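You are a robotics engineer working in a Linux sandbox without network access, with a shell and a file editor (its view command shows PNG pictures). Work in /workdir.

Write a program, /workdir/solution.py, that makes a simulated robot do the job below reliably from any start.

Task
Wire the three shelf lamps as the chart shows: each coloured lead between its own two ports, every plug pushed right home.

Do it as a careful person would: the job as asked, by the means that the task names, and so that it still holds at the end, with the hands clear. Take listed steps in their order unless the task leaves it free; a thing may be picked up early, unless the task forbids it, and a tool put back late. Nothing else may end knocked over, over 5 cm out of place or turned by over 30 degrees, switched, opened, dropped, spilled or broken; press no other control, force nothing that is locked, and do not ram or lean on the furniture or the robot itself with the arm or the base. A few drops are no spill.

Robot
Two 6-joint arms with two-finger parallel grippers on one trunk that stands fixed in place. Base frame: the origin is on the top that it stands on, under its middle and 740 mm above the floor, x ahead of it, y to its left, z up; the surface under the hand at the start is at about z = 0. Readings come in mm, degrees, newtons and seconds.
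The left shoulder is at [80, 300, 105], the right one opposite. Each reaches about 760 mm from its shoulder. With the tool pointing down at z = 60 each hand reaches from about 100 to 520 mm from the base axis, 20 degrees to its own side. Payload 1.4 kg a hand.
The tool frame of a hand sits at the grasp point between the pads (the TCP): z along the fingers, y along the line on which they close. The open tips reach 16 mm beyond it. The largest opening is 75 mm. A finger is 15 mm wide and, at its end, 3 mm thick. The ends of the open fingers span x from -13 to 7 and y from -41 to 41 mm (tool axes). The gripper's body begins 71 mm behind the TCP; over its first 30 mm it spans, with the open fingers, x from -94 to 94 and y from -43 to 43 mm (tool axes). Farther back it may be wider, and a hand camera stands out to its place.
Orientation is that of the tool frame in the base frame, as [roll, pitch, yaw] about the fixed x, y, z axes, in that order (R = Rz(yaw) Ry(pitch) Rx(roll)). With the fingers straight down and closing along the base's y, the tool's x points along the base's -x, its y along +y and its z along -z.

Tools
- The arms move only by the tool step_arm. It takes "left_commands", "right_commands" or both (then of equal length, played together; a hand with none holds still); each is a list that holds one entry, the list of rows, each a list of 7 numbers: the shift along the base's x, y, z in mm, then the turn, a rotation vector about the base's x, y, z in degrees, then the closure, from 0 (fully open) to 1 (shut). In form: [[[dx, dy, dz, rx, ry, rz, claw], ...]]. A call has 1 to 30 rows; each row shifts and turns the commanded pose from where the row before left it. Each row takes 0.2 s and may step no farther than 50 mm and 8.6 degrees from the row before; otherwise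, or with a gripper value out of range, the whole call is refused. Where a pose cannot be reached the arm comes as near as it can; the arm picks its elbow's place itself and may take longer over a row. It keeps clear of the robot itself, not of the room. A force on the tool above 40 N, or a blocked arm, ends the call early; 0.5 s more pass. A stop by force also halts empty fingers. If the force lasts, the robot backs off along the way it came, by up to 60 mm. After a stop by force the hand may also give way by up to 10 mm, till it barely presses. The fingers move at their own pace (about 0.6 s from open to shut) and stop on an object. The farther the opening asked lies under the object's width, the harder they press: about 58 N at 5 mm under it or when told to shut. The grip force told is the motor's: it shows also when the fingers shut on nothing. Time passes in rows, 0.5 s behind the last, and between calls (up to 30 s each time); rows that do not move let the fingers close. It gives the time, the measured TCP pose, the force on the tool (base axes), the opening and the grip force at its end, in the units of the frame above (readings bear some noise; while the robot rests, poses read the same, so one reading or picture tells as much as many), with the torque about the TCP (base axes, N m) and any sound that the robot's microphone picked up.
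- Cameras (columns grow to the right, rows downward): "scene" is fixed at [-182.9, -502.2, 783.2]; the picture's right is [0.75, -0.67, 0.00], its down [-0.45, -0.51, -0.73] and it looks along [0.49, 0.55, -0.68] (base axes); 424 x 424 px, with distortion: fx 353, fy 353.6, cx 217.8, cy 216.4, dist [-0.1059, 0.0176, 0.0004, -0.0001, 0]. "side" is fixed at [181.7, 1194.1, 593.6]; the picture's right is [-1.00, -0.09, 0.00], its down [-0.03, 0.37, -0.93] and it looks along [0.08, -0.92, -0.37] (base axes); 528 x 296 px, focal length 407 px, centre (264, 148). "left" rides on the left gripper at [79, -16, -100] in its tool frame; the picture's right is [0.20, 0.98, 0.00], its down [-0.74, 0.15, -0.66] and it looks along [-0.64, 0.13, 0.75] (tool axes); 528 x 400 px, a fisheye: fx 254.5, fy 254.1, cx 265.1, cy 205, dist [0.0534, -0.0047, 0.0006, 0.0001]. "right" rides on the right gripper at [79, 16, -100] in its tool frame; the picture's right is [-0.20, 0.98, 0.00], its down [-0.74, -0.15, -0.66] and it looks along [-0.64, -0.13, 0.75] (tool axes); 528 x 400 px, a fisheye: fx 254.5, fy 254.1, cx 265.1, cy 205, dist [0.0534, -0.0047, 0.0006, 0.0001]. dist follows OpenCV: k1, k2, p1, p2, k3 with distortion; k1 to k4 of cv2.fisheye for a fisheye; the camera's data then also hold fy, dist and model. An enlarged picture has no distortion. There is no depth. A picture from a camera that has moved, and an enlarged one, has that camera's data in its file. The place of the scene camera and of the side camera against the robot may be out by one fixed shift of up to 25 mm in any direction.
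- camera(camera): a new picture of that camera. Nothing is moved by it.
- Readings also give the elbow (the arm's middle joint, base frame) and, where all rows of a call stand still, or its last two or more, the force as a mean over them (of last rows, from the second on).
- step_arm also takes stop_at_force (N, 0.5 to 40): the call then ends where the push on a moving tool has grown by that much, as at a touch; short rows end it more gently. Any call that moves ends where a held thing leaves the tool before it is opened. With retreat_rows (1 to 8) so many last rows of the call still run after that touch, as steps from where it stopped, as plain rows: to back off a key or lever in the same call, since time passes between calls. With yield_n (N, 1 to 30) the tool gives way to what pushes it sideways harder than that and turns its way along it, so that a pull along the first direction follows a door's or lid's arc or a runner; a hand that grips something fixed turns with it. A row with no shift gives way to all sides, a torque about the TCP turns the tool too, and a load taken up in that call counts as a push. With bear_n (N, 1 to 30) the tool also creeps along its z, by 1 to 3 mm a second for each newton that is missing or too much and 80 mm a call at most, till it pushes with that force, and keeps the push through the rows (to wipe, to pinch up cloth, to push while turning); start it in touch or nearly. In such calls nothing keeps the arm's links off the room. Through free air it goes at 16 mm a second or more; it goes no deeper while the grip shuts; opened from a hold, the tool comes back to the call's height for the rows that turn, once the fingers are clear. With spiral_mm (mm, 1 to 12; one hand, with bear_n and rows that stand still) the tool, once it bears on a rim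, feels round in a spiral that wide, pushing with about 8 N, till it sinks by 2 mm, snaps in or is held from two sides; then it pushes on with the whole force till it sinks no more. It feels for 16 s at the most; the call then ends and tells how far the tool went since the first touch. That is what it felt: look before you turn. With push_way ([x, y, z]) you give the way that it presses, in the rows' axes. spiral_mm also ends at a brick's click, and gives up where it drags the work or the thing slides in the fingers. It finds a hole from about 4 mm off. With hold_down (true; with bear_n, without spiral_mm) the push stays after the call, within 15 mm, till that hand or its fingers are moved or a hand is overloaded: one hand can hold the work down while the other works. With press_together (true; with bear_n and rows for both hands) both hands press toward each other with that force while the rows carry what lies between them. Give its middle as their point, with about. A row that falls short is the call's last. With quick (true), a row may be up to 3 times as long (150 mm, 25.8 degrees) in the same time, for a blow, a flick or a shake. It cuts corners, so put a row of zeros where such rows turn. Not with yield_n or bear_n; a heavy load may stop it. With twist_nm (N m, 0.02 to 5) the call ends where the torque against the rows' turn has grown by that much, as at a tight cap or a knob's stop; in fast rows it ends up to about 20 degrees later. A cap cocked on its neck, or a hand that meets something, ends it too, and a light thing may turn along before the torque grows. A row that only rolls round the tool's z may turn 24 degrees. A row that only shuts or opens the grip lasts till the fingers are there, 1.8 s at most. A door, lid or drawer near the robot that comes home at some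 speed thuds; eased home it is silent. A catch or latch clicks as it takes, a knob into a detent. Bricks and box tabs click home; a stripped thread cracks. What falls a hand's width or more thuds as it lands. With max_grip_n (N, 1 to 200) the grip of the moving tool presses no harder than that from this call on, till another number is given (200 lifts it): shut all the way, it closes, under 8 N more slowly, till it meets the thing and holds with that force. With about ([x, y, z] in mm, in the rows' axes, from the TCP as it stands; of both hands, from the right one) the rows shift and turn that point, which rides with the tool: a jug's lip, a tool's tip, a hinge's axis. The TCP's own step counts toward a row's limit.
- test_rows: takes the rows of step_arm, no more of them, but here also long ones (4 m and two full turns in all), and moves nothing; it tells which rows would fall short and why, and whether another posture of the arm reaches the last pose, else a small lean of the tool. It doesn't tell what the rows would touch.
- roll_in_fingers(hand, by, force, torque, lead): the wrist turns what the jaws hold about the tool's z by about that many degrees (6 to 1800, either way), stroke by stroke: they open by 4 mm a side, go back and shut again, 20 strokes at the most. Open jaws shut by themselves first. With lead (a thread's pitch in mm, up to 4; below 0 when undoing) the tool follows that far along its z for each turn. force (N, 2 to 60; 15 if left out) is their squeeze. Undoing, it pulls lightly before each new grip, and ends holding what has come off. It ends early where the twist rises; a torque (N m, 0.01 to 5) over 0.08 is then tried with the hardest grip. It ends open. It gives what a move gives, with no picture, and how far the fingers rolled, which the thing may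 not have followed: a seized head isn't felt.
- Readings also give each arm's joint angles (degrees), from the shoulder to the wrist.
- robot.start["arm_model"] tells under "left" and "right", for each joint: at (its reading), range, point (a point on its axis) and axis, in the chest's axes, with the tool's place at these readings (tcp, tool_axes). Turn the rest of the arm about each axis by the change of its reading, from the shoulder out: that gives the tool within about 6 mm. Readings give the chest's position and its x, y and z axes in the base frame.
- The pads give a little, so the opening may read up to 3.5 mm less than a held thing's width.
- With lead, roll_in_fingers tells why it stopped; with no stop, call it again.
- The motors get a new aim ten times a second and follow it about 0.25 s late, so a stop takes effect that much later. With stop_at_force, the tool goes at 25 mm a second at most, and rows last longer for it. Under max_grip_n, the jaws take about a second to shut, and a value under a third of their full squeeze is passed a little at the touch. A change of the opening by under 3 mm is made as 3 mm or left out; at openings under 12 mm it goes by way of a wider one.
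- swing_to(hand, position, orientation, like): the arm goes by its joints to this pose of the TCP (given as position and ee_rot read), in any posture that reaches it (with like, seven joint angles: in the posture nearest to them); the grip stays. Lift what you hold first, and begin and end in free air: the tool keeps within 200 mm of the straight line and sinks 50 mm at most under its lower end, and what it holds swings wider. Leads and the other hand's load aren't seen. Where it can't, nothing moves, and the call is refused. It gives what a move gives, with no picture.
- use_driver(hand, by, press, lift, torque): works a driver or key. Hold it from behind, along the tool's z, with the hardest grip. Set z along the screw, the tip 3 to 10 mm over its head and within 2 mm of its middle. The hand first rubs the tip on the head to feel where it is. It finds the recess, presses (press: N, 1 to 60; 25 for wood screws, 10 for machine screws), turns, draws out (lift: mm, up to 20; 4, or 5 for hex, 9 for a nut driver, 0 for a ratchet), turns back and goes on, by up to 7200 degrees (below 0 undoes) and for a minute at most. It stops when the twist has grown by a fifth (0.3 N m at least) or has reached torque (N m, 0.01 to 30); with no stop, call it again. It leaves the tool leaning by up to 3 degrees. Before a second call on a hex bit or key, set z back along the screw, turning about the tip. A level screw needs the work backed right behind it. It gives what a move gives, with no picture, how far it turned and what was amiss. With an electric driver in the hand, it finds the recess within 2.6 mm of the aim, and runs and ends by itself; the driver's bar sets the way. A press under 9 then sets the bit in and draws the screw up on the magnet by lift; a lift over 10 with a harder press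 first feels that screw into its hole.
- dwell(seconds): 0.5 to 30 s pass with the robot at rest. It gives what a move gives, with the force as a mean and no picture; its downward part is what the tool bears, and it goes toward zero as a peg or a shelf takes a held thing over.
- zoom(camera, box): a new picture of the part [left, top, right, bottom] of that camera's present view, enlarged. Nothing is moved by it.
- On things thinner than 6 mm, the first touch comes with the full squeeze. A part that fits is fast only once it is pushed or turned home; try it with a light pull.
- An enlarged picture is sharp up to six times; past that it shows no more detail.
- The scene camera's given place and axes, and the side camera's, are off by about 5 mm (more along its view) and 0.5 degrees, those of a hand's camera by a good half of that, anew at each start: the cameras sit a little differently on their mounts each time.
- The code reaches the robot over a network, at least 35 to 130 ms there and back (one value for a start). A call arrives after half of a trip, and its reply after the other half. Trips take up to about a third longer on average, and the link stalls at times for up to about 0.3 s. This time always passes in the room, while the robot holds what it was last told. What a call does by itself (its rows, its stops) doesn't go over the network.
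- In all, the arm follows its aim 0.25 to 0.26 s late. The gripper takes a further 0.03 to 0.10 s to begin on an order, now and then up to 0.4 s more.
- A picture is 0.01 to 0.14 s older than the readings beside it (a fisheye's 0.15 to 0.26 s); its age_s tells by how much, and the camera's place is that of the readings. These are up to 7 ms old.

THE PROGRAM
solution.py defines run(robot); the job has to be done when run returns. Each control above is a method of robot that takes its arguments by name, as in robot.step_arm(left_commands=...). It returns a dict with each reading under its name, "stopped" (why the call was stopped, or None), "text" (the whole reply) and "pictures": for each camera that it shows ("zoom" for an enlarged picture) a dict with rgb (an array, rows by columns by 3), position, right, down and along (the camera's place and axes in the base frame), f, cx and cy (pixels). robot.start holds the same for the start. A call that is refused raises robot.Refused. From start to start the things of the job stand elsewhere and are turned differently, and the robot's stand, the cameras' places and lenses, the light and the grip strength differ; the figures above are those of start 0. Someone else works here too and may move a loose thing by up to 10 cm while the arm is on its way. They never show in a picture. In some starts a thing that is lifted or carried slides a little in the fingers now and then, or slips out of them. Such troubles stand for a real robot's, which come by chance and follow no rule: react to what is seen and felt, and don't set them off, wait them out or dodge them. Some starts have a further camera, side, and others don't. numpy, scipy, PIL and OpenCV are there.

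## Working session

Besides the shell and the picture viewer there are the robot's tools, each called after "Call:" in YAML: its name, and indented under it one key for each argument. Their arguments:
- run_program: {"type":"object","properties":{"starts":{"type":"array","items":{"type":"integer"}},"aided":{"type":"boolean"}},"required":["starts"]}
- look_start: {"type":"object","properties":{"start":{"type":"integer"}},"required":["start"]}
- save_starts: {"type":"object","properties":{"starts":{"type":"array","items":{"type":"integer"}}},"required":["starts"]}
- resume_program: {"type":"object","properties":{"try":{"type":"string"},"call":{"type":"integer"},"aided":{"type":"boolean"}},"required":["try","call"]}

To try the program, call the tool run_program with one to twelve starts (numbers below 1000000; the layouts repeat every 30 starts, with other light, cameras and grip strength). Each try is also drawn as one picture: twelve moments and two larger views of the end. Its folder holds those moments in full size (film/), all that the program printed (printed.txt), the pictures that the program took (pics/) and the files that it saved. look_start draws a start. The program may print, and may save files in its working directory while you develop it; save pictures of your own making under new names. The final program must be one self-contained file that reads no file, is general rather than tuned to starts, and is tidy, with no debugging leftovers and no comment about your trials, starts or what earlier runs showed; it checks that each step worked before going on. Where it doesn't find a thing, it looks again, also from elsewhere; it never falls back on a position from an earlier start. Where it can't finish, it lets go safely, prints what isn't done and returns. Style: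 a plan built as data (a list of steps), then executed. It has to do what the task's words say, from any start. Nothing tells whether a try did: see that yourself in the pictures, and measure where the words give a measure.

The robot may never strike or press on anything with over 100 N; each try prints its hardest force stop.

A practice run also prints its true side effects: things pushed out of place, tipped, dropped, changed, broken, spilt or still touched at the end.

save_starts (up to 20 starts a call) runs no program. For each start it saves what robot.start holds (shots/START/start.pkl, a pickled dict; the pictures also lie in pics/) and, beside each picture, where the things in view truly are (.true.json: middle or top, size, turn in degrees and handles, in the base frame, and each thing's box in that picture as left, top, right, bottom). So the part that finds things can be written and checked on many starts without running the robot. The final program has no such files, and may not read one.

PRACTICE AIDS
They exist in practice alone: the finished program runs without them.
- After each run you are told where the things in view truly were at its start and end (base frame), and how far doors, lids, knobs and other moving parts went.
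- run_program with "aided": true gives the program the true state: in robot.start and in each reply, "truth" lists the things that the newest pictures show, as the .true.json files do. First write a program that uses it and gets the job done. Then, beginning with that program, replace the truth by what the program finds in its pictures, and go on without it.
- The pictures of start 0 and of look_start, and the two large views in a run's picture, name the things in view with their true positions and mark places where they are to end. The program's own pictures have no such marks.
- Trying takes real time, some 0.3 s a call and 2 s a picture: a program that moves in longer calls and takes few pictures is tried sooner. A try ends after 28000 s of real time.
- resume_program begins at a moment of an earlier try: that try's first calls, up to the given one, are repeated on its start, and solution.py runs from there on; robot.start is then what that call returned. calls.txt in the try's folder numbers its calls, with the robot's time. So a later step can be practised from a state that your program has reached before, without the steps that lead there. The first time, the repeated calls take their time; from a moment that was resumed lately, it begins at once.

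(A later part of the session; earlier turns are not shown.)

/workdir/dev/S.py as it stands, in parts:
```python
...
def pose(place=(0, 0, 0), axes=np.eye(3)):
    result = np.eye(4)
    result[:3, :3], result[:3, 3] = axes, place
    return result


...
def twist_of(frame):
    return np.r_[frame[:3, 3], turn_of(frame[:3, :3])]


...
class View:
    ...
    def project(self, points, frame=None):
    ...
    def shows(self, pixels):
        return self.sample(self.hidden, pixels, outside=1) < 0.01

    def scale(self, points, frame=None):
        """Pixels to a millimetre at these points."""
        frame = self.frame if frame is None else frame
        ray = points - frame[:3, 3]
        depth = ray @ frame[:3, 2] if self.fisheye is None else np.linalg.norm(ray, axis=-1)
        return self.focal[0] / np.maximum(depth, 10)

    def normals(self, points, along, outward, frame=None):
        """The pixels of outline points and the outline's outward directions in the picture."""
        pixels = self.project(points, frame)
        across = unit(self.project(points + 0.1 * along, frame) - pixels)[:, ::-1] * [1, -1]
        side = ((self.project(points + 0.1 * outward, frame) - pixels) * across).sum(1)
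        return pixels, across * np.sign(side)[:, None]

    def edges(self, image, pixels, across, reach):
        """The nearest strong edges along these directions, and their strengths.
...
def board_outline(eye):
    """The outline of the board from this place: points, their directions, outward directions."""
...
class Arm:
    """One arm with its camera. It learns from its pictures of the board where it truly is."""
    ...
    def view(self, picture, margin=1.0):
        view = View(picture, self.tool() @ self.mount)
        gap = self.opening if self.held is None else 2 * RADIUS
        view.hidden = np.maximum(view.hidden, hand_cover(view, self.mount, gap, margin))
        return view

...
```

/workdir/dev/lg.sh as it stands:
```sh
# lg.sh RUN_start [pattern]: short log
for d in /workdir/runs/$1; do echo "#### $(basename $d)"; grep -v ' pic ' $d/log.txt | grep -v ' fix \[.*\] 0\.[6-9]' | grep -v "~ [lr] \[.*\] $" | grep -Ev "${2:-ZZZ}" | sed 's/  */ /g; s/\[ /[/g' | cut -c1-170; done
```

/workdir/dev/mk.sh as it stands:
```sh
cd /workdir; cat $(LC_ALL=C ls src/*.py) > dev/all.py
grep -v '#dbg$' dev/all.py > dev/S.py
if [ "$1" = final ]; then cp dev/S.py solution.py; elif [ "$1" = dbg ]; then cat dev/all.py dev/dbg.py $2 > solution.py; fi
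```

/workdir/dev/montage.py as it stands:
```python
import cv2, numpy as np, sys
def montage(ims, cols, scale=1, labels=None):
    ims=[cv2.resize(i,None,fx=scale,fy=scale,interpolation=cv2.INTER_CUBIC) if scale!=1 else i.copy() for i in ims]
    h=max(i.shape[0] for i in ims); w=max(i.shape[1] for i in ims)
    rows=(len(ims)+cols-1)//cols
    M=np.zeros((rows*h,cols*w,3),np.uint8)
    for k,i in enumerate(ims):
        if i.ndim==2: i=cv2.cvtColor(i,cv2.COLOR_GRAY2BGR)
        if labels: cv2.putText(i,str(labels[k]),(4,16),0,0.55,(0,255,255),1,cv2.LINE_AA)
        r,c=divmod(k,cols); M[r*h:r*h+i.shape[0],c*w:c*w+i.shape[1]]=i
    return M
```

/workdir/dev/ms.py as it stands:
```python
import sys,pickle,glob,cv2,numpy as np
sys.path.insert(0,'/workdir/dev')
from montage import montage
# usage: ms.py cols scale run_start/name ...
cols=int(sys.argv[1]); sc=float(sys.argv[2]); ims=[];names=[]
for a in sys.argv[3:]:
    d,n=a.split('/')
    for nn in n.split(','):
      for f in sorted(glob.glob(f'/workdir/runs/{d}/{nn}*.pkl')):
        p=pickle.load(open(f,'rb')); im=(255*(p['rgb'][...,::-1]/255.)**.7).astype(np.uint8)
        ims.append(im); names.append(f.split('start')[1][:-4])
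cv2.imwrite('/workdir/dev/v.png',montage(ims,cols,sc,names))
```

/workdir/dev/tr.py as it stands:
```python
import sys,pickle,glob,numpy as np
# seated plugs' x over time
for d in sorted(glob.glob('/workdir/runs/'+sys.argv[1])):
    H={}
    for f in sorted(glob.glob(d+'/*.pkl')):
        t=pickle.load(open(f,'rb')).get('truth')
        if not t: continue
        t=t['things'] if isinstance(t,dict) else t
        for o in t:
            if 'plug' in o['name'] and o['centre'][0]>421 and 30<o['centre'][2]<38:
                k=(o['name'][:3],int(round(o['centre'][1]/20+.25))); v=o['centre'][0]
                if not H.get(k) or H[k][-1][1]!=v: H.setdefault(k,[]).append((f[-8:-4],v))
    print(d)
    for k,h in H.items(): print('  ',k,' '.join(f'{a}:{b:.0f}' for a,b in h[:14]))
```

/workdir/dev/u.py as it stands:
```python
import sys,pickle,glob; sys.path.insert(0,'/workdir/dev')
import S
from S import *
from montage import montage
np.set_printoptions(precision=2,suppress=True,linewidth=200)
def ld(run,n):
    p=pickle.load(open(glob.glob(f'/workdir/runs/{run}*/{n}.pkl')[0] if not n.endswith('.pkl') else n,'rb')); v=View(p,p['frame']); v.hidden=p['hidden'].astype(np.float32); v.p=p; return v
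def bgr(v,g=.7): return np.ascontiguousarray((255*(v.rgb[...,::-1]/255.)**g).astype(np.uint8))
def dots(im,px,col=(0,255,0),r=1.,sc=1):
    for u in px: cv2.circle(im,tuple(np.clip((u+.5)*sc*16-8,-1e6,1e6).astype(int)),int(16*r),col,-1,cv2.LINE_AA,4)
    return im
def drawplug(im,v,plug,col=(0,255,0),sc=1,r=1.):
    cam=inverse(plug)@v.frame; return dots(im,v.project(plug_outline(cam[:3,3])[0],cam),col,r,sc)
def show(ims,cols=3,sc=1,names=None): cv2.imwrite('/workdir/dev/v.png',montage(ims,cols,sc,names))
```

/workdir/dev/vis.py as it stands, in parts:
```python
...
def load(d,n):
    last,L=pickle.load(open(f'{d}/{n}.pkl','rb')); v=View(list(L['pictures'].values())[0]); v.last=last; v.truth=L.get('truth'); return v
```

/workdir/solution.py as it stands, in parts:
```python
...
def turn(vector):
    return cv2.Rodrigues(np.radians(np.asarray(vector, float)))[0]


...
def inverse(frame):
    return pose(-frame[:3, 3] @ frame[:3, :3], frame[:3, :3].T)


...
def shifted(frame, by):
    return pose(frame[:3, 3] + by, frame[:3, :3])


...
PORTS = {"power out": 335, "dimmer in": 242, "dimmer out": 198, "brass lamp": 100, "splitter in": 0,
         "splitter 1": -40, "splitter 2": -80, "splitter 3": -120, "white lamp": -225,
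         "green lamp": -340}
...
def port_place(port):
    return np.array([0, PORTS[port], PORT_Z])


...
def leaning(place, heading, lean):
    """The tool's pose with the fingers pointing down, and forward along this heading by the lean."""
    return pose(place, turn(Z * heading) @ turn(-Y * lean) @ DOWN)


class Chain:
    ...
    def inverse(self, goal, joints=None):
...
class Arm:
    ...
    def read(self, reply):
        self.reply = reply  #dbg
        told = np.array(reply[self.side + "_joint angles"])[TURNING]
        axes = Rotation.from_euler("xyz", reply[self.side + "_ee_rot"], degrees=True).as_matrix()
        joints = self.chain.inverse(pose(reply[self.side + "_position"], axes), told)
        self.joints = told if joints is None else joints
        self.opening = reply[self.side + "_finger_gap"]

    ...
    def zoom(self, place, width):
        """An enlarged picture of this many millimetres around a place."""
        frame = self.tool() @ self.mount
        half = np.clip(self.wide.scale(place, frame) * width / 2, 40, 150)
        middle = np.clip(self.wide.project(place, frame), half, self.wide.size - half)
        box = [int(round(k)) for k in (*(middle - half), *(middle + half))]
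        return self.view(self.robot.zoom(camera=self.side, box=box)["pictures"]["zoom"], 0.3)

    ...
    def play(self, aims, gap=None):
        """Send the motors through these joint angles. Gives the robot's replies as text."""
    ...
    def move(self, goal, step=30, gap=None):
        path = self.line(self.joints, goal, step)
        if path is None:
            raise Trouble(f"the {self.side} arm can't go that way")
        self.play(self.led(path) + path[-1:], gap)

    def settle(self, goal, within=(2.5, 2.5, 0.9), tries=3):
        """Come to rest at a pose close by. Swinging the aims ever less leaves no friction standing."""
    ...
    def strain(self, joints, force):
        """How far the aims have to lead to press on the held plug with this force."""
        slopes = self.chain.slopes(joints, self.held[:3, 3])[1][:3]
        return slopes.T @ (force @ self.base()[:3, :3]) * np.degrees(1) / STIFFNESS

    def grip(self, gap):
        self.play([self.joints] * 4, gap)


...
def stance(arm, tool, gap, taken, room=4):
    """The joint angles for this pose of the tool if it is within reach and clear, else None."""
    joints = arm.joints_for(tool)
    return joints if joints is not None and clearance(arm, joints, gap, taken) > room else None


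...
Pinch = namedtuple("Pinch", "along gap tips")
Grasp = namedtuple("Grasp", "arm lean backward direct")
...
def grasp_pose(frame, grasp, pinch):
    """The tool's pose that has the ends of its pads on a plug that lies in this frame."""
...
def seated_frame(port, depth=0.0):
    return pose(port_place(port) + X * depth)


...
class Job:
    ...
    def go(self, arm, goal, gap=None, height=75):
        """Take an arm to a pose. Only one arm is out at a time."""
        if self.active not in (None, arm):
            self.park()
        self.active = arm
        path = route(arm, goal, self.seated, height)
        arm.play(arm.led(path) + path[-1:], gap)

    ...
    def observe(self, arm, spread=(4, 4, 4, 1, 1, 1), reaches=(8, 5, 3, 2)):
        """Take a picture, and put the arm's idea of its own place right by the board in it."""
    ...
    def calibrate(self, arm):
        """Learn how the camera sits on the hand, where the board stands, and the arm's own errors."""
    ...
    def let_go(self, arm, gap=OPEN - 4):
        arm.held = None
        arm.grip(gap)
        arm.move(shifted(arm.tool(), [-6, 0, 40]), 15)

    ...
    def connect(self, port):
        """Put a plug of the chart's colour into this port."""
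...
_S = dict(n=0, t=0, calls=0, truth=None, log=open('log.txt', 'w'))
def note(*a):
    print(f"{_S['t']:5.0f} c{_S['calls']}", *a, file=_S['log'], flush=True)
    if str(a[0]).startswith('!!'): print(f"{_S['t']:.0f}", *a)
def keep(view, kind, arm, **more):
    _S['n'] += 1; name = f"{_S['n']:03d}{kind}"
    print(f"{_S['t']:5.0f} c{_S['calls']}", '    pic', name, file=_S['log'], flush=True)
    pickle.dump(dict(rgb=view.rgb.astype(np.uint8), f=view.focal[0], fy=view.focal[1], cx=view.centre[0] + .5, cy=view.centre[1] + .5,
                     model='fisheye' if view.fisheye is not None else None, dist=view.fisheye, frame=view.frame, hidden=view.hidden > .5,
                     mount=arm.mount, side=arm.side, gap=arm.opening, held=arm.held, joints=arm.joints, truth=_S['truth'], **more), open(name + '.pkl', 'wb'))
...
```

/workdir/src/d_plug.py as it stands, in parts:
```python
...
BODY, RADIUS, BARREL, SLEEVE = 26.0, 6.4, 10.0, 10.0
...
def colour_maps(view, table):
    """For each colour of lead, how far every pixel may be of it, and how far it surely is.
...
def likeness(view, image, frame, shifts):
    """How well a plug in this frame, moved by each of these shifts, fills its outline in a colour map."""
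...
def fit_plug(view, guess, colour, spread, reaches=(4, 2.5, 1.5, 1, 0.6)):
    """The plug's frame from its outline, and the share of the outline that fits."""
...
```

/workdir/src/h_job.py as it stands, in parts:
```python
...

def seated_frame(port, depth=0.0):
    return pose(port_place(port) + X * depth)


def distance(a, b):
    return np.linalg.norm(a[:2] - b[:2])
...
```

```bash
cd /workdir/dev && ls ../runs/017_start0/*.pkl | sed 's/.*\///; s/.pkl//' | tr '\n' ' '; python3 ms.py 3 1 017_start0/062w,070w,071w,073w,075w,078w,083w,098w,104w; python3 - <<'E'
import pickle,glob
f=sorted(glob.glob('/workdir/runs/017_start0/*w.pkl'))[-1]
t=pickle.load(open(f,'rb'))['truth']
t=t['things'] if isinstance(t,dict) else t
for o in t:
    if 'lead' in o['name']: print(o)
E
```

```text
001m 002w 003w 004w 005w 006m 007w 008w 009w 010w 011z 012w 013t 014w 015v 016g 017w 018h 019w 020s 021w 022t 023w 024v 025g 026w 027t 028w 029v 030g 031w 032h 033w 034s 035w 036t 037w 038v 039g 040w 041h 042w 043s 044w 045t 046w 047v 048g 049w 050h 051w 052s 053w 054t 055w 056v 057g 058w 059h 060w 061s 062w 063t 064w 065v 066g 067w 068h 069w 070s 071w 072w 073t 074w 075v 076g 077w 078h 079w 080t 081w 082v 083g 084w 085h 086w 087s 088w 089w 090t 091w 092v 093g 094w 095h 096w 097s 098w 099t 100w 101v 102g 103w 104t 105w 106v 107g 108w 109h 110w 111t 112w 113v 114g 115w 116h 117w 118s 119w 120w 121w 122w 123w 124w 125t 126w 127w 128w 129w 130w 131t 132w 133v 134g 135w 136h 137w 138s {'name': 'red lead', 'centre': [351.0, 367.0, 23.0], 'corners': [[309.0, 428.0, 3.0], [290.0, 421.0, 13.0], [396.0, 269.0, 33.0], [406.0, 268.0, 33.0]], 'top_z': 35.0}
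{'name': 'blue lead', 'centre': [321.0, 125.0, 16.0], 'corners': [[406.0, 223.0, 33.0], [287.0, 183.0, 7.0], [279.0, 80.0, 6.0], [406.0, 25.0, 34.0]], 'top_z': 34.0}
{'name': 'yellow lead', 'centre': [355.0, -94.0, 21.0], 'corners': [[406.0, -15.0, 34.0], [293.0, -78.0, 23.0], [396.0, -196.0, 33.0], [405.0, -198.0, 33.0]], 'top_z': 35.0}
{'name': 'black lead', 'centre': [325.0, 27.0, 28.0], 'corners': [[406.0, 124.0, 34.0], [264.0, 33.0, 46.0], [265.0, 7.0, 7.0], [406.0, -55.0, 33.0]], 'top_z': 54.0}
{'name': 'orange lead', 'centre': [383.0, -199.0, 28.0], 'corners': [[404.0, -94.0, 31.0], [382.0, -98.0, 28.0], [387.0, -311.0, 32.0], [406.0, -314.0, 34.0]], 'top_z': 38.0}
```

View /workdir/dev/v.png

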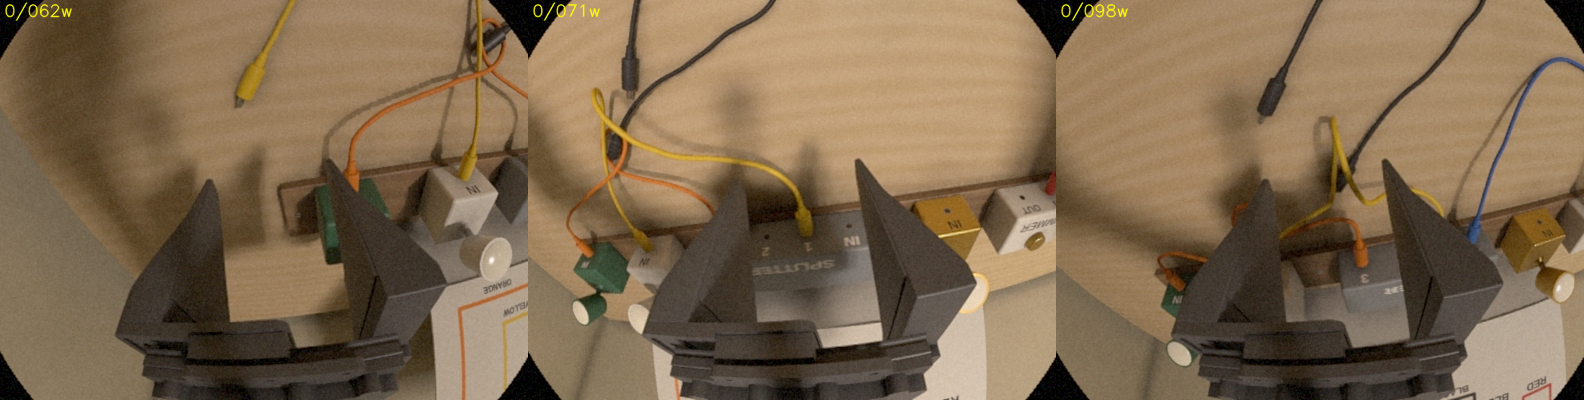

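```bash
cd /workdir/dev && python3 lay.py
```

```text
(no output)
```

View /workdir/dev/v.png

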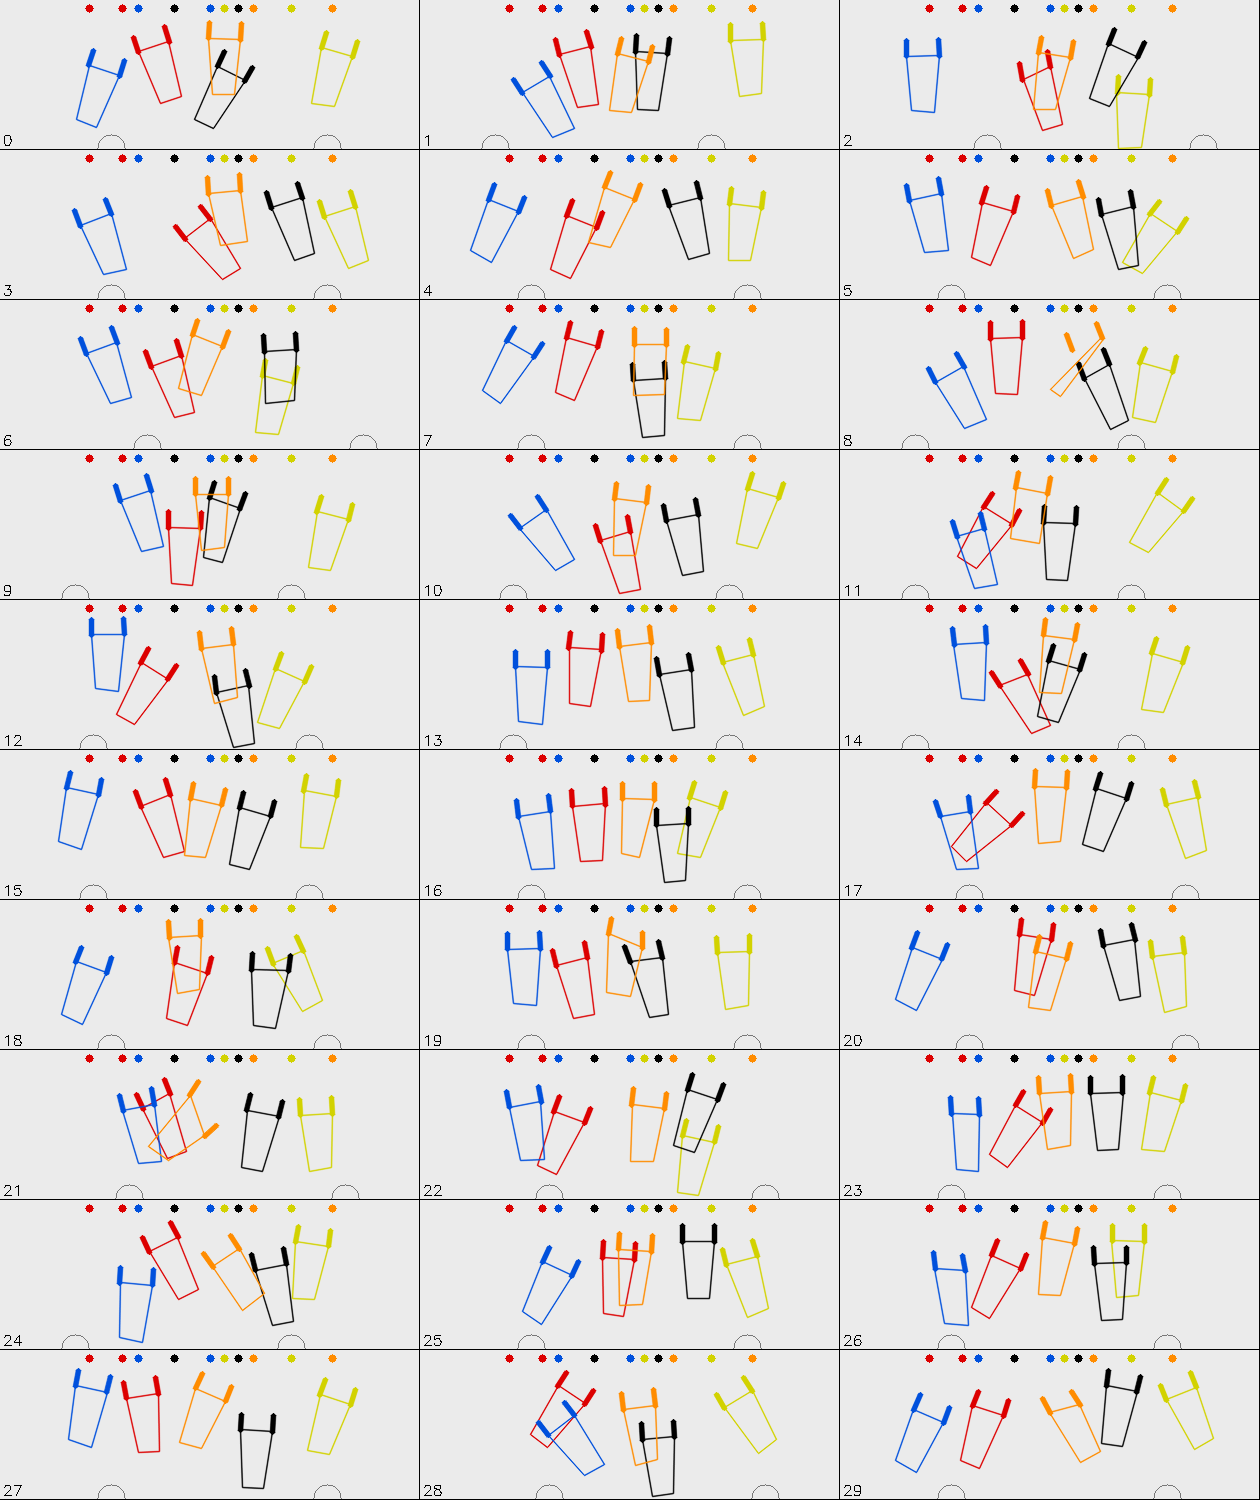

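```bash
cd /workdir/dev && python3 tr.py '017*'; grep -n "heard" ../runs/017_start*/log.txt | grep -v snap | cut -c1-220; python3 -c "import mujoco" 2>&1 | tail -1; sh lg.sh '017_start0' | grep -E "touch|push|eased" | head -24
```

```text
/workdir/runs/017_start0
   ('red', 14) 019w:427
   ('red', 18) 033w:427
   ('ora', -4) 042w:427 079w:425
   ('yel', -10) 051w:427 077w:426 079w:425
   ('ora', -16) 060w:427
   ('yel', 0) 069w:427
   ('ora', -15) 077w:427
   ('blu', 11) 086w:427
   ('blu', 2) 096w:427
   ('bla', 6) 117w:427
   ('bla', -2) 137w:427
/workdir/runs/017_start7
   ('ora', -4) 019w:427 047w:426 049w:425
   ('ora', -16) 028w:427
   ('yel', -10) 037w:427
   ('yel', -1) 049w:426
   ('red', 14) 058w:427
   ('blu', 11) 067w:427 083w:426
   ('red', 18) 076w:427
   ('blu', 2) 085w:427
   ('bla', -2) 094w:427
   ('bla', 6) 179w:427
../runs/017_start7/log.txt:140:  201 c124     ~ r [-60.7 -70.3  47.1] F [-0.5, -2.8, 1.0] ['heard: pop']
 87 c46 touch [-2.8 1.5 1. ]
 90 c47 eased [2.8 1.3 0.8] True
 155 c87 touch [-3. -0.6 1. ]
 157 c88 eased [2.6 -0.8 0.4] True
 205 c116 touch [-3.9 -1.2 0.3]
 207 c117 eased [1.4 -1.1 -0.2] True
 245 c141 touch [-1.8 -1.6 0.2]
 247 c142 eased [4. -1.6 0.3] True
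 293 c168 touch [-3.6 1.4 0.9]
 295 c169 eased [0.7 1.9 0.3] True
 338 c194 touch [-3. -0.4 1.2]
 340 c195 eased [5.4 -2.3 0.5] True
 431 c247 touch [-4.6 2.1 0.3]
 433 c248 eased [0.8 1.9 -0. ] True
 482 c277 touch [-4.7 1.1 1.1]
 484 c278 push [5.8 2.1 2.2] True
 486 c279 eased [-0.1 0.1 -0.1] True
 604 c345 touch [-2.3 1.8 -0.1]
 606 c346 push [7.5 2.2 2.8] True
 608 c347 eased [1.4 -0.5 -0.4] True
 724 c407 touch [-3.6 2.4 -0.5]
 726 c408 push [7.1 3.9 0.9] True
 728 c409 eased [-1. -0.1 -0.6] True
```

```bash
cd /workdir/dev && python3 ms.py 4 0.75 017_start0/020s,034s,043s,052s,061s,070s,087s,118s
```

```text
(no output)
```

View /workdir/dev/v.png

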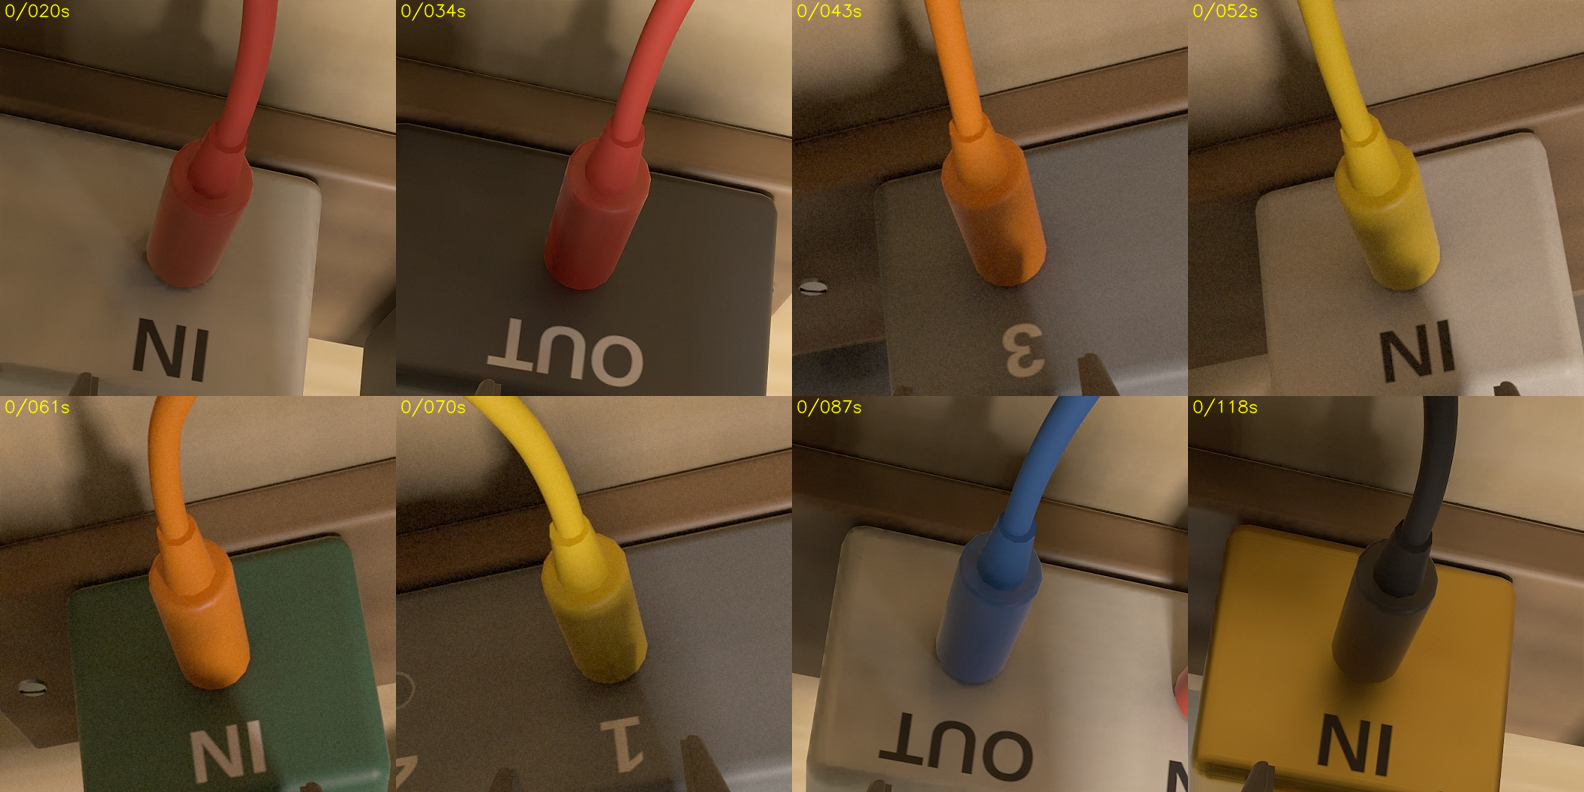

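```bash
cd /workdir && cat > dev/x3.py <<'E'

def side_look(job, arm, port, tag):
    sign = 1 if arm.side == "left" else -1
    for heading in (-90 * sign, 90 * sign):
        tool = leaning(np.array([-12, PORTS[port], 150]) + turn(Z * heading) @ X * 25, heading, 0)
        if stance(arm, tool, 60, job.seated, 6) is not None:
            break
    job.go(arm, tool, 60)
    v = job.observe(arm)
    note(tag, 'camera', v.frame[:3, 3], heading, [(o['name'], o['centre']) for o in (_S['truth']['things'] if isinstance(_S['truth'], dict) else _S['truth']) if 'plug' in o['name'] and o['centre'][2] > 20])
    keep(arm.zoom(port_place(port) - 8 * X, 70), "s", arm, plug=seated_frame(port), colour='red', table=job.table[arm.side])

def _run(robot):
    job = Job(robot)
    for arm in job.arms[::-1]:
        job.calibrate(arm)
    job.wiring = dict(zip(PORTS, "red red blue black blue yellow black orange yellow orange".split()))
    port = "dimmer in"
    job.connect(port)
    arm = job.active
    side_look(job, arm, port, 'seated')
    frame = seated_frame(port)
    for pull in (3, 6, 9, 12, 15, 18):
        tool = grasp_pose(frame, Grasp(arm, 35, False, True), Pinch(16, 26, 2.5))
        job.go(arm, shifted(tool, Z * 25), 26, 60)
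        job.observe(arm)
        arm.move(shifted(tool, Z * 2), 6)
        arm.settle(tool)
        arm.grip(0)
        arm.held = inverse(arm.tool()) @ frame
        note('shut', arm.opening, arm.tool()[:3, 3] - tool[:3, 3])
        home = arm.joints
        text = ''
        try:
            for f in (pull * .5, pull):
                text += arm.play([home + arm.strain(home, -X * f)] * 4)
                note('pull', f, (arm.tool() @ arm.held)[:3, 3] - port_place(port), arm.reply[arm.side + '_contact_force'], 'pop' in text)
            arm.play([home + arm.strain(home, -X * f) for f in (pull * .5, 0, 0)])
        except Stopped as s:
            note('stopped', s)
        note('eased', (arm.tool() @ arm.held)[:3, 3] - port_place(port))
        if 'pop' in text:
            break
        job.let_go(arm)
        side_look(job, arm, port, f'after {pull}')
    print(open('log.txt').read()[-100:])
E
sh dev/mk.sh dbg dev/x3.py; python3 -c "import ast;ast.parse(open('/workdir/solution.py').read())"
```

```text
(no output)
```

Call:
run_program:
  starts: [0]
  aided: true

```text
start 0: the program crashed; ended at 85 s after 47 calls; force stops 0; side effects: none; picture: runs/018_start0/film.png
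truly, at the start (base frame, mm): red lead middle [256.0, 151.0, 3.0]; red barrel plug middle [349.0, 230.0, 7.0], turned -71.0 degrees; red barrel plug middle [378.0, 145.0, 7.0], turned -71.0 degrees; blue lead middle [191.0, 348.0, 3.0]; blue barrel plug middle [313.0, 355.0, 7.0], turned -109.0 degrees; blue barrel plug middle [284.0, 269.0, 7.0], turned -109.0 degrees; yellow lead middle [240.0, -303.0, 3.0]; yellow barrel plug middle [362.0, -291.0, 7.0], turned -106.0 degrees; yellow barrel plug middle [337.0, -378.0, 7.0], turned -106.0 degrees; black lead middle [187.0, 9.0, 4.0]; black barrel plug middle [309.0, -5.0, 7.0], turned -116.0 degrees; black barrel plug middle [267.0, -83.0, 7.0], turned -118.0 degrees; orange lead middle [273.0, -13.0, 3.0]; orange barrel plug middle [389.0, 28.0, 7.0], turned -93.0 degrees; orange barrel plug middle [385.0, -62.0, 7.0], turned -93.0 degrees; wiring chart middle [633.0, -34.0, 178.0], turned -92.0 degrees
truly, at the end (base frame, mm): red lead middle [288.0, 237.0, 11.0]; red barrel plug middle [354.0, 239.0, 7.0], turned -107.0 degrees; red barrel plug middle [427.0, 267.0, 34.0], turned -90.0 degrees; blue lead middle [191.0, 348.0, 3.0]; blue barrel plug middle [313.0, 355.0, 7.0], turned -109.0 degrees; blue barrel plug middle [284.0, 269.0, 7.0], turned -109.0 degrees; yellow lead middle [240.0, -303.0, 3.0]; yellow barrel plug middle [362.0, -291.0, 7.0], turned -106.0 degrees; yellow barrel plug middle [337.0, -378.0, 7.0], turned -106.0 degrees; black lead middle [187.0, 9.0, 4.0]; black barrel plug middle [309.0, -5.0, 7.0], turned -116.0 degrees; black barrel plug middle [267.0, -83.0, 7.0], turned -118.0 degrees; orange lead middle [273.0, -13.0, 3.0]; orange barrel plug middle [389.0, 28.0, 7.0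], turned -93.0 degrees; orange barrel plug middle [385.0, -62.0, 7.0], turned -93.0 degrees; wiring chart middle [633.0, -34.0, 178.0], turned -92.0 degrees
Traceback (most recent call last):
  File "solution.py", line 1436, in run
    def run(robot): _run(_Spy(robot))
                    ~~~~^^^^^^^^^^^^^
  File "solution.py", line 1457, in _run
    side_look(job, arm, port, 'seated')
    ~~~~~~~~~^^^^^^^^^^^^^^^^^^^^^^^^^^
  File "solution.py", line 1444, in side_look
    job.go(arm, tool, 60)
    ~~~~~~^^^^^^^^^^^^^^^
  File "solution.py", line 979, in go
    path = route(arm, goal, self.seated, height)
  File "solution.py", line 899, in route
    raise Trouble(f"the {arm.side} arm can't reach there")
<run_path>.Trouble: the left arm can't reach there
```

```bash
cd /workdir/dev && cat > mock.py <<'E'
from u import *
class R: pass
def arms_for(by, s=0):
    r=R(); r.start=pickle.load(open(f'/workdir/shots/{s}/start.pkl','rb')); out=[]
    for side in ('left','right'):
        a=Arm(r,side); a.stand=pose((-440.5,-by,0)); out.append(a)
    return out
E
cat > r1.py <<'E'
from mock import *
a=arms_for(25)[0]
print(a.chain.low,a.chain.high,a.chain.rest)
for by in (-75,25,125):
  arms=arms_for(by)
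  print('BY',by)
  for port in PORTS:
    row=[]
    for arm in arms:
      best=[]
      for z in (90,110,130,150):
       for h in (-90,-60,60,90):
        for lean in (0,15,30):
         for ahead in (25,-25):
          t=leaning(np.array([0,PORTS[port],z])+turn(Z*h)@X*ahead,h,lean)
          for x in (-10,-25,-40):
            t2=shifted(t,X*(x-t[0,3]))
            if stance(arm,t2,40,list(PORTS),6) is not None:
                cam=(t2@arm.mount)[:3,3]; d=cam-port_place(port)
                best.append((round(abs(np.degrees(np.arcsin(d[0]/np.linalg.norm(d))))+np.linalg.norm(d)/30),z,h,lean,ahead,x))
      row.append(min(best,default=None))
    print(' ',port,row)
E
time python3 r1.py
```

```text
[-148.  -88.    2.  -88.    2. -118.] [173. 118. 175.  88. 178. 118.] [ 0.56 24.82 76.36 78.68 89.03  1.1 ]
BY -75
  power out [(7, 90, 90, 30, 25, -10), None]
  dimmer in [(8, 90, 90, 0, 25, -25), (43, 90, 60, 30, -25, -40)]
  dimmer out [(8, 90, 90, 0, -25, -10), (19, 90, 90, 30, -25, -25)]
  brass lamp [(18, 130, -90, 15, -25, -25), (18, 130, 90, 30, -25, -25)]
  splitter in [(14, 110, -90, 30, -25, -10), (14, 90, 90, 0, -25, -10)]
  splitter 1 [(19, 110, -90, 30, -25, -25), (8, 90, -90, 15, 25, -10)]
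  splitter 2 [(38, 90, -60, 30, -25, -25), (8, 90, -90, 15, 25, -25)]
  splitter 3 [None, (8, 90, -90, 15, -25, -10)]
  white lamp [None, (9, 90, -90, 30, -25, -25)]
  green lamp [None, (9, 110, -90, 15, -25, -25)]
BY 25
  power out [(7, 90, 90, 30, 25, -10), None]
  dimmer in [(7, 90, 90, 30, 25, -10), None]
  dimmer out [(8, 90, 90, 0, -25, -10), None]
  brass lamp [(9, 110, 90, 0, -25, -25), (19, 90, 90, 30, -25, -25)]
  splitter in [(14, 90, -90, 15, -25, -10), (14, 90, 90, 15, -25, -10)]
  splitter 1 [(14, 90, -90, 15, -25, -10), (14, 90, 90, 15, -25, -10)]
  splitter 2 [(14, 110, -90, 30, -25, -10), (14, 90, 90, 0, -25, -10)]
  splitter 3 [(14, 90, -90, 30, -25, -10), (14, 90, 90, 0, -25, -10)]
  white lamp [None, (9, 110, -90, 15, -25, -25)]
  green lamp [None, (9, 110, -90, 15, -25, -25)]
BY 125
  power out [(7, 90, 90, 30, 25, -10), None]
  dimmer in [(7, 90, 90, 30, 25, -10), None]
  dimmer out [(8, 90, 90, 0, -25, -10), None]
  brass lamp [(9, 110, 90, 0, -25, -25), None]
  splitter in [(8, 90, 90, 0, -25, -10), (19, 90, 90, 30, -25, -25)]
  splitter 1 [(8, 90, 90, 0, 25, -25), (14, 110, 90, 30, -25, -10)]
  splitter 2 [(14, 90, -90, 15, -25, -10), (14, 90, 90, 15, -25, -10)]
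  splitter 3 [(14, 90, -90, 15, -25, -10), (14, 90, 90, 15, -25, -10)]
  white lamp [(18, 130, -90, 30, -25, -25), (18, 110, 90, 0, -25, -25)]
  green lamp [None, (9, 110, -90, 15, -25, -25)]
real	2m54.957s
user	2m43.406s
sys	0m5.241s
```

```bash
cd /workdir && python3 - <<'E'
s=open('dev/x3.py').read()
a=s.index('    sign = 1'); b=s.index('    job.go(arm, tool, 60)')
s=s[:a]+'''    for heading, lean, z, x, ahead in [(h, l, z, x, a) for z in (95, 115, 135) for x in (-10, -25) for l in (0, 15, 30) for h in (90, -90) for a in (25, -25)]:
        tool = leaning(np.array([x, PORTS[port], z]) + turn(Z * heading) @ X * ahead, heading, lean)
        if stance(arm, tool, 60, job.seated, 6) is not None:
            break
'''+s[b:]
open('dev/x3.py','w').write(s)
E
sh dev/mk.sh dbg dev/x3.py
```

```text
(no output)
```

Call:
run_program:
  starts: [0]
  aided: true

```text
start 0: the program ran to its end; ended at 222 s after 115 calls; force stops 0; side effects: sl red lead b is still touched; picture: runs/019_start0/film.png
truly, at the start (base frame, mm): red lead middle [256.0, 151.0, 3.0]; red barrel plug middle [349.0, 230.0, 7.0], turned -71.0 degrees; red barrel plug middle [378.0, 145.0, 7.0], turned -71.0 degrees; blue lead middle [191.0, 348.0, 3.0]; blue barrel plug middle [313.0, 355.0, 7.0], turned -109.0 degrees; blue barrel plug middle [284.0, 269.0, 7.0], turned -109.0 degrees; yellow lead middle [240.0, -303.0, 3.0]; yellow barrel plug middle [362.0, -291.0, 7.0], turned -106.0 degrees; yellow barrel plug middle [337.0, -378.0, 7.0], turned -106.0 degrees; black lead middle [187.0, 9.0, 4.0]; black barrel plug middle [309.0, -5.0, 7.0], turned -116.0 degrees; black barrel plug middle [267.0, -83.0, 7.0], turned -118.0 degrees; orange lead middle [273.0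, -13.0, 3.0]; orange barrel plug middle [389.0, 28.0, 7.0], turned -93.0 degrees; orange barrel plug middle [385.0, -62.0, 7.0], turned -93.0 degrees; wiring chart middle [633.0, -34.0, 178.0], turned -92.0 degrees
truly, at the end (base frame, mm): red lead middle [280.0, 242.0, 8.0]; red barrel plug middle [353.0, 239.0, 7.0], turned -106.0 degrees; red barrel plug middle [415.0, 267.0, 31.0], turned -91.0 degrees; blue lead middle [190.0, 348.0, 3.0]; blue barrel plug middle [313.0, 355.0, 7.0], turned -109.0 degrees; blue barrel plug middle [284.0, 270.0, 7.0], turned -109.0 degrees; yellow lead middle [240.0, -303.0, 3.0]; yellow barrel plug middle [362.0, -291.0, 7.0], turned -106.0 degrees; yellow barrel plug middle [337.0, -378.0, 7.0], turned -106.0 degrees; black lead middle [187.0, 9.0, 4.0]; black barrel plug middle [309.0, -5.0, 7.0], turned -116.0 degrees; black barrel plug middle [267.0, -83.0, 7.0], turned -118.0 degrees; orange lead middle [273.0, -13.0, 3.0]; orange barrel plug middle [389.0, 28.0, 7.0], turned -93.0 degrees; orange barrel plug middle [385.0, -62.0, 7.0], turned -93.0 degrees; wiring chart middle [633.0, -34.0, 178.0], turned -92.0 degrees
']
  220 c114 pull 15 [-74.    5.9 -30.7] [1.7, 0.3, 2.9] True
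  222 c115 eased [-11.   -0.3  -3.4]
```

```bash
cd /workdir; sh dev/lg.sh '019*' 'seen| line ' | tail -50; cd dev; python3 ms.py 4 0.75 019_start0/*s
```

```text
#### 019_start0
 0 c0 right board [-433.9 -31.5] 0.79
 7 c2 right mount [-1.9 -0.8 8.3 0.3 -0.2 -0.4] 0.85
 20 c10 right errors [-3.7 9. -0. 0.3 0.2 -0.2 0.5 0.6 -3.2 1.3 0.4 -0.3 0.2 -0.1 -1.4 0.2 -0.1 -0.2]
 22 c11 left board [-443.1 -26.8] 0.94
 29 c13 left mount [-1.8 1.8 -4.9 -0.2 0.1 0.2] 0.7875
 42 c21 left errors [-1.2 4.9 0.1 -0.1 0. -0.2 -1.2 -1.2 0.8 0.7 0.3 -0.4 0.3 0.1 -0.8 -0. -0.2 -0.1]
 46 c24 top [0.4 0.1 -0. -0. 0. 0.1] 0.98 0
 46 c24 grasp ('left', (35.0, False, True)) Pinch(along=16, gap=28.0, tips=2.5) 0.0
 50 c27 hover [-1.2 0.7 -0. -0. 0. 0.1] 0.88
 60 c32 down [0.1 -0. -0.5] plug [1.7 0.7 -0.8 -0. 0.4 0.1] 0.95
 62 c33 shut 11.2
 69 c38 hold [0.4 0.2 0.4 0. -0.8 -0. ] 1.0
 78 c41 touch [-3.2 1.6 0. ]
 80 c42 ~ l [-21.4 243.3 46.3] F [2.7, -0.8, -4.3] ['heard: snap', 'stopped in row 6 (left hand): the arm was blocked; the commanded pose is now the measured one']
 80 c42 eased [2.9 1.8 0.6] True
 88 c48 seated camera [9.5 184.9 202.3] 90 [('red barrel plug', [427.0, 267.0, 34.0])]
 107 c56 shut 11.6 [-0.7 1. 0.9]
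 108 c57 pull 1.5 [-0.3 -0.2 -0.2] [4.9, -0.4, -0.4] False
 110 c58 pull 3 [-0.5 -0.5 -0.5] [7.0, -1.0, -0.2] False
 111 c59 eased [0.2 -1.3 -0.1]
 118 c63 after 3 camera [8.6 183.8 204.1] 90 [('red barrel plug', [427.0, 267.0, 34.0])]
 134 c70 shut 11.6 [-0.9 -0.2 -0.4]
 136 c71 pull 3.0 [-0.7 -0.3 -0.8] [1.4, -0.2, -0.4] False
 137 c72 pull 6 [-2.3 -1.7 -1.4] [4.8, 0.6, 1.5] False
 138 c73 eased [-0.1 -0.8 -0.1]
 145 c77 after 6 camera [10.5 185.9 202.9] 90 [('red barrel plug', [427.0, 267.0, 34.0])]
 161 c84 shut 11.6 [0.3 0.1 -0.4]
 163 c85 pull 4.5 [-0.9 -0.1 -0.6] [3.8, -0.3, 0.1] False
 164 c86 pull 9 [-3.2 -0.3 -1.8] [7.8, -0.9, 0.4] False
 166 c87 eased [0.3 0.2 0. ]
 173 c91 after 9 camera [8.8 183.3 201.2] 90 [('red barrel plug', [427.0, 267.0, 34.0])]
 186 c97 shut 11.4 [-0.1 0.4 0.2]
 187 c98 pull 6.0 [-2.5 -1.6 -1.4] [6.1, -0.1, -0.3] False
 189 c99 pull 12 [-4.5 -1.1 -2.4] [11.2, -1.1, 1.9] False
 190 c100 eased [-0.5 -1.4 -0.1]
 198 c104 after 12 camera [9.9 184. 201.4] 90 [('red barrel plug', [426.0, 267.0, 34.0])]
 217 c112 shut 11.6 [-0.7 -0.5 -0.6]
 218 c113 pull 7.5 [-2.9 0.8 -1.6] [9.0, -1.1, -1.0] False
 220 c114 ~ l [-92.8 247.2 20.8] F [1.7, 0.3, 2.9] ['heard: pop']
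 220 c114 pull 15 [-74. 5.9 -30.7] [1.7, 0.3, 2.9] True
 222 c115 eased [-11. -0.3 -3.4]
```

View /workdir/dev/v.png

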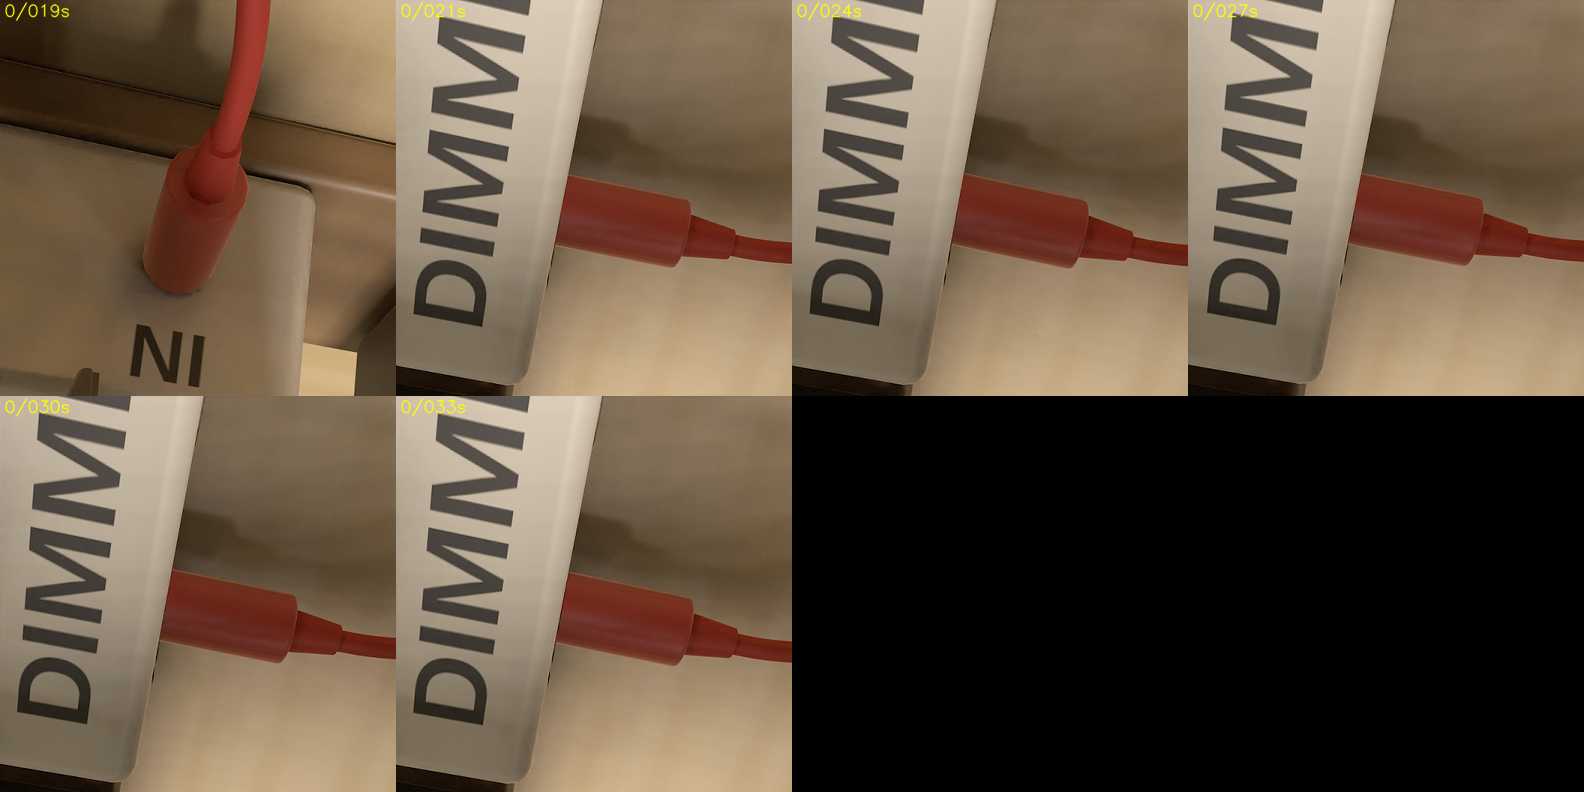

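```bash
cd /workdir && cat >> src/d_plug.py <<'E'


def seated_frame(port, depth=0.0):
    return pose(port_place(port) + X * depth)


def stand_out(view, port, colour):
    """How far a plug stands out of its port in a picture from straight above, and how well it shows.

    The plug's rear rim is measured against the top edge of its box.
    """
    for reach in (3, 1):
        points, along, outward = board_outline(view.frame[:3, 3])
        near = (np.abs(points - port_place(port) - 27 * Z) < (5, 30, 5)).all(1) & (along[:, 1] > 0.5)
        if not near.any():
            points = port_place(port) + 27.5 * Z + 1.0 * X + Y * np.arange(-20, 21, 4)[:, None]
            break
        points, along, outward = points[near], along[near], outward[near]
        pixels, across = view.normals(points, along, outward)
        found, strength = view.edges(view.root, pixels, across, reach * view.scale(points).mean())
        good = view.shows(pixels) & (strength > 0.1)
        if good.sum() > 3:
            view.frame = shifted(view.frame, X * np.median((((found - pixels) * across).sum(1) / view.scale(points))[good]))
    cover = port_place(port) + [(x, y, RADIUS) for x in (-5, 40) for y in (-15, 15)]
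    cv2.fillConvexPoly(view.hidden, cv2.convexHull(np.clip(view.project(cover), -3000, 3000).astype(np.int32)), 1)
    shifts = np.array([(x, y, 0) for x in np.arange(-12, 1.1) for y in np.arange(-3, 3.1)])
    scores = likeness(view, view.maps[colour], seated_frame(port), shifts) + 0.002 * shifts[:, 0]
    frame, share = fit_plug(view, shifted(seated_frame(port), shifts[scores.argmax()]), colour,
                            (3, 1, 0.3, 0.01, 0.5, 2), (3, 1.5, 1, 0.6))
    return -frame[0, 3], scores.max(), share, frame
E
python3 - <<'E'
s=open('/workdir/src/h_job.py').read()
s=s.replace('''def seated_frame(port, depth=0.0):
    return pose(port_place(port) + X * depth)


''','')
open('/workdir/src/h_job.py','w').write(s)
E
sh dev/mk.sh; cd dev; cat > t13.py <<'E'
from u import *
ims=[]
for n in ('021s','024s','027s','030s','033s'):
    v=ld('019_start0',n); f0=v.frame.copy(); v.maps=colour_maps(v,v.p['table'])
    d,sc,sh,fr=stand_out(v,'dimmer in','red')
    print(n,round(d,2),round(sc,2),round(sh,2),v.frame[:3,3]-f0[:3,3],twist_of(inverse(seated_frame('dimmer in'))@fr))
    im=drawplug(bgr(v),v,fr,r=1.5); dots(im,v.project(board_outline(v.frame[:3,3])[0]),(255,0,0),1.5); ims.append(im)
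show(ims[3:],2,1)
E
python3 t13.py
```

```text
021s 0.11 0.94 1.0 [0.17 0.   0.  ] [-0.11 -0.52 -0.13  0.   -0.14  0.21]
024s 0.19 0.98 1.0 [0.21 0.   0.  ] [-0.19 -0.39 -0.15 -0.   -0.11 -0.91]
027s 0.15 0.95 1.0 [0.2 0.  0. ] [-0.15 -0.55 -0.11  0.   -0.1   0.02]
030s 0.22 0.97 1.0 [0.19 0.   0.  ] [-0.22 -0.33 -0.18 -0.   -0.15 -0.37]
033s 0.51 0.98 1.0 [0.21 0.   0.  ] [-0.51 -0.37 -0.16 -0.   -0.12 -0.48]
```

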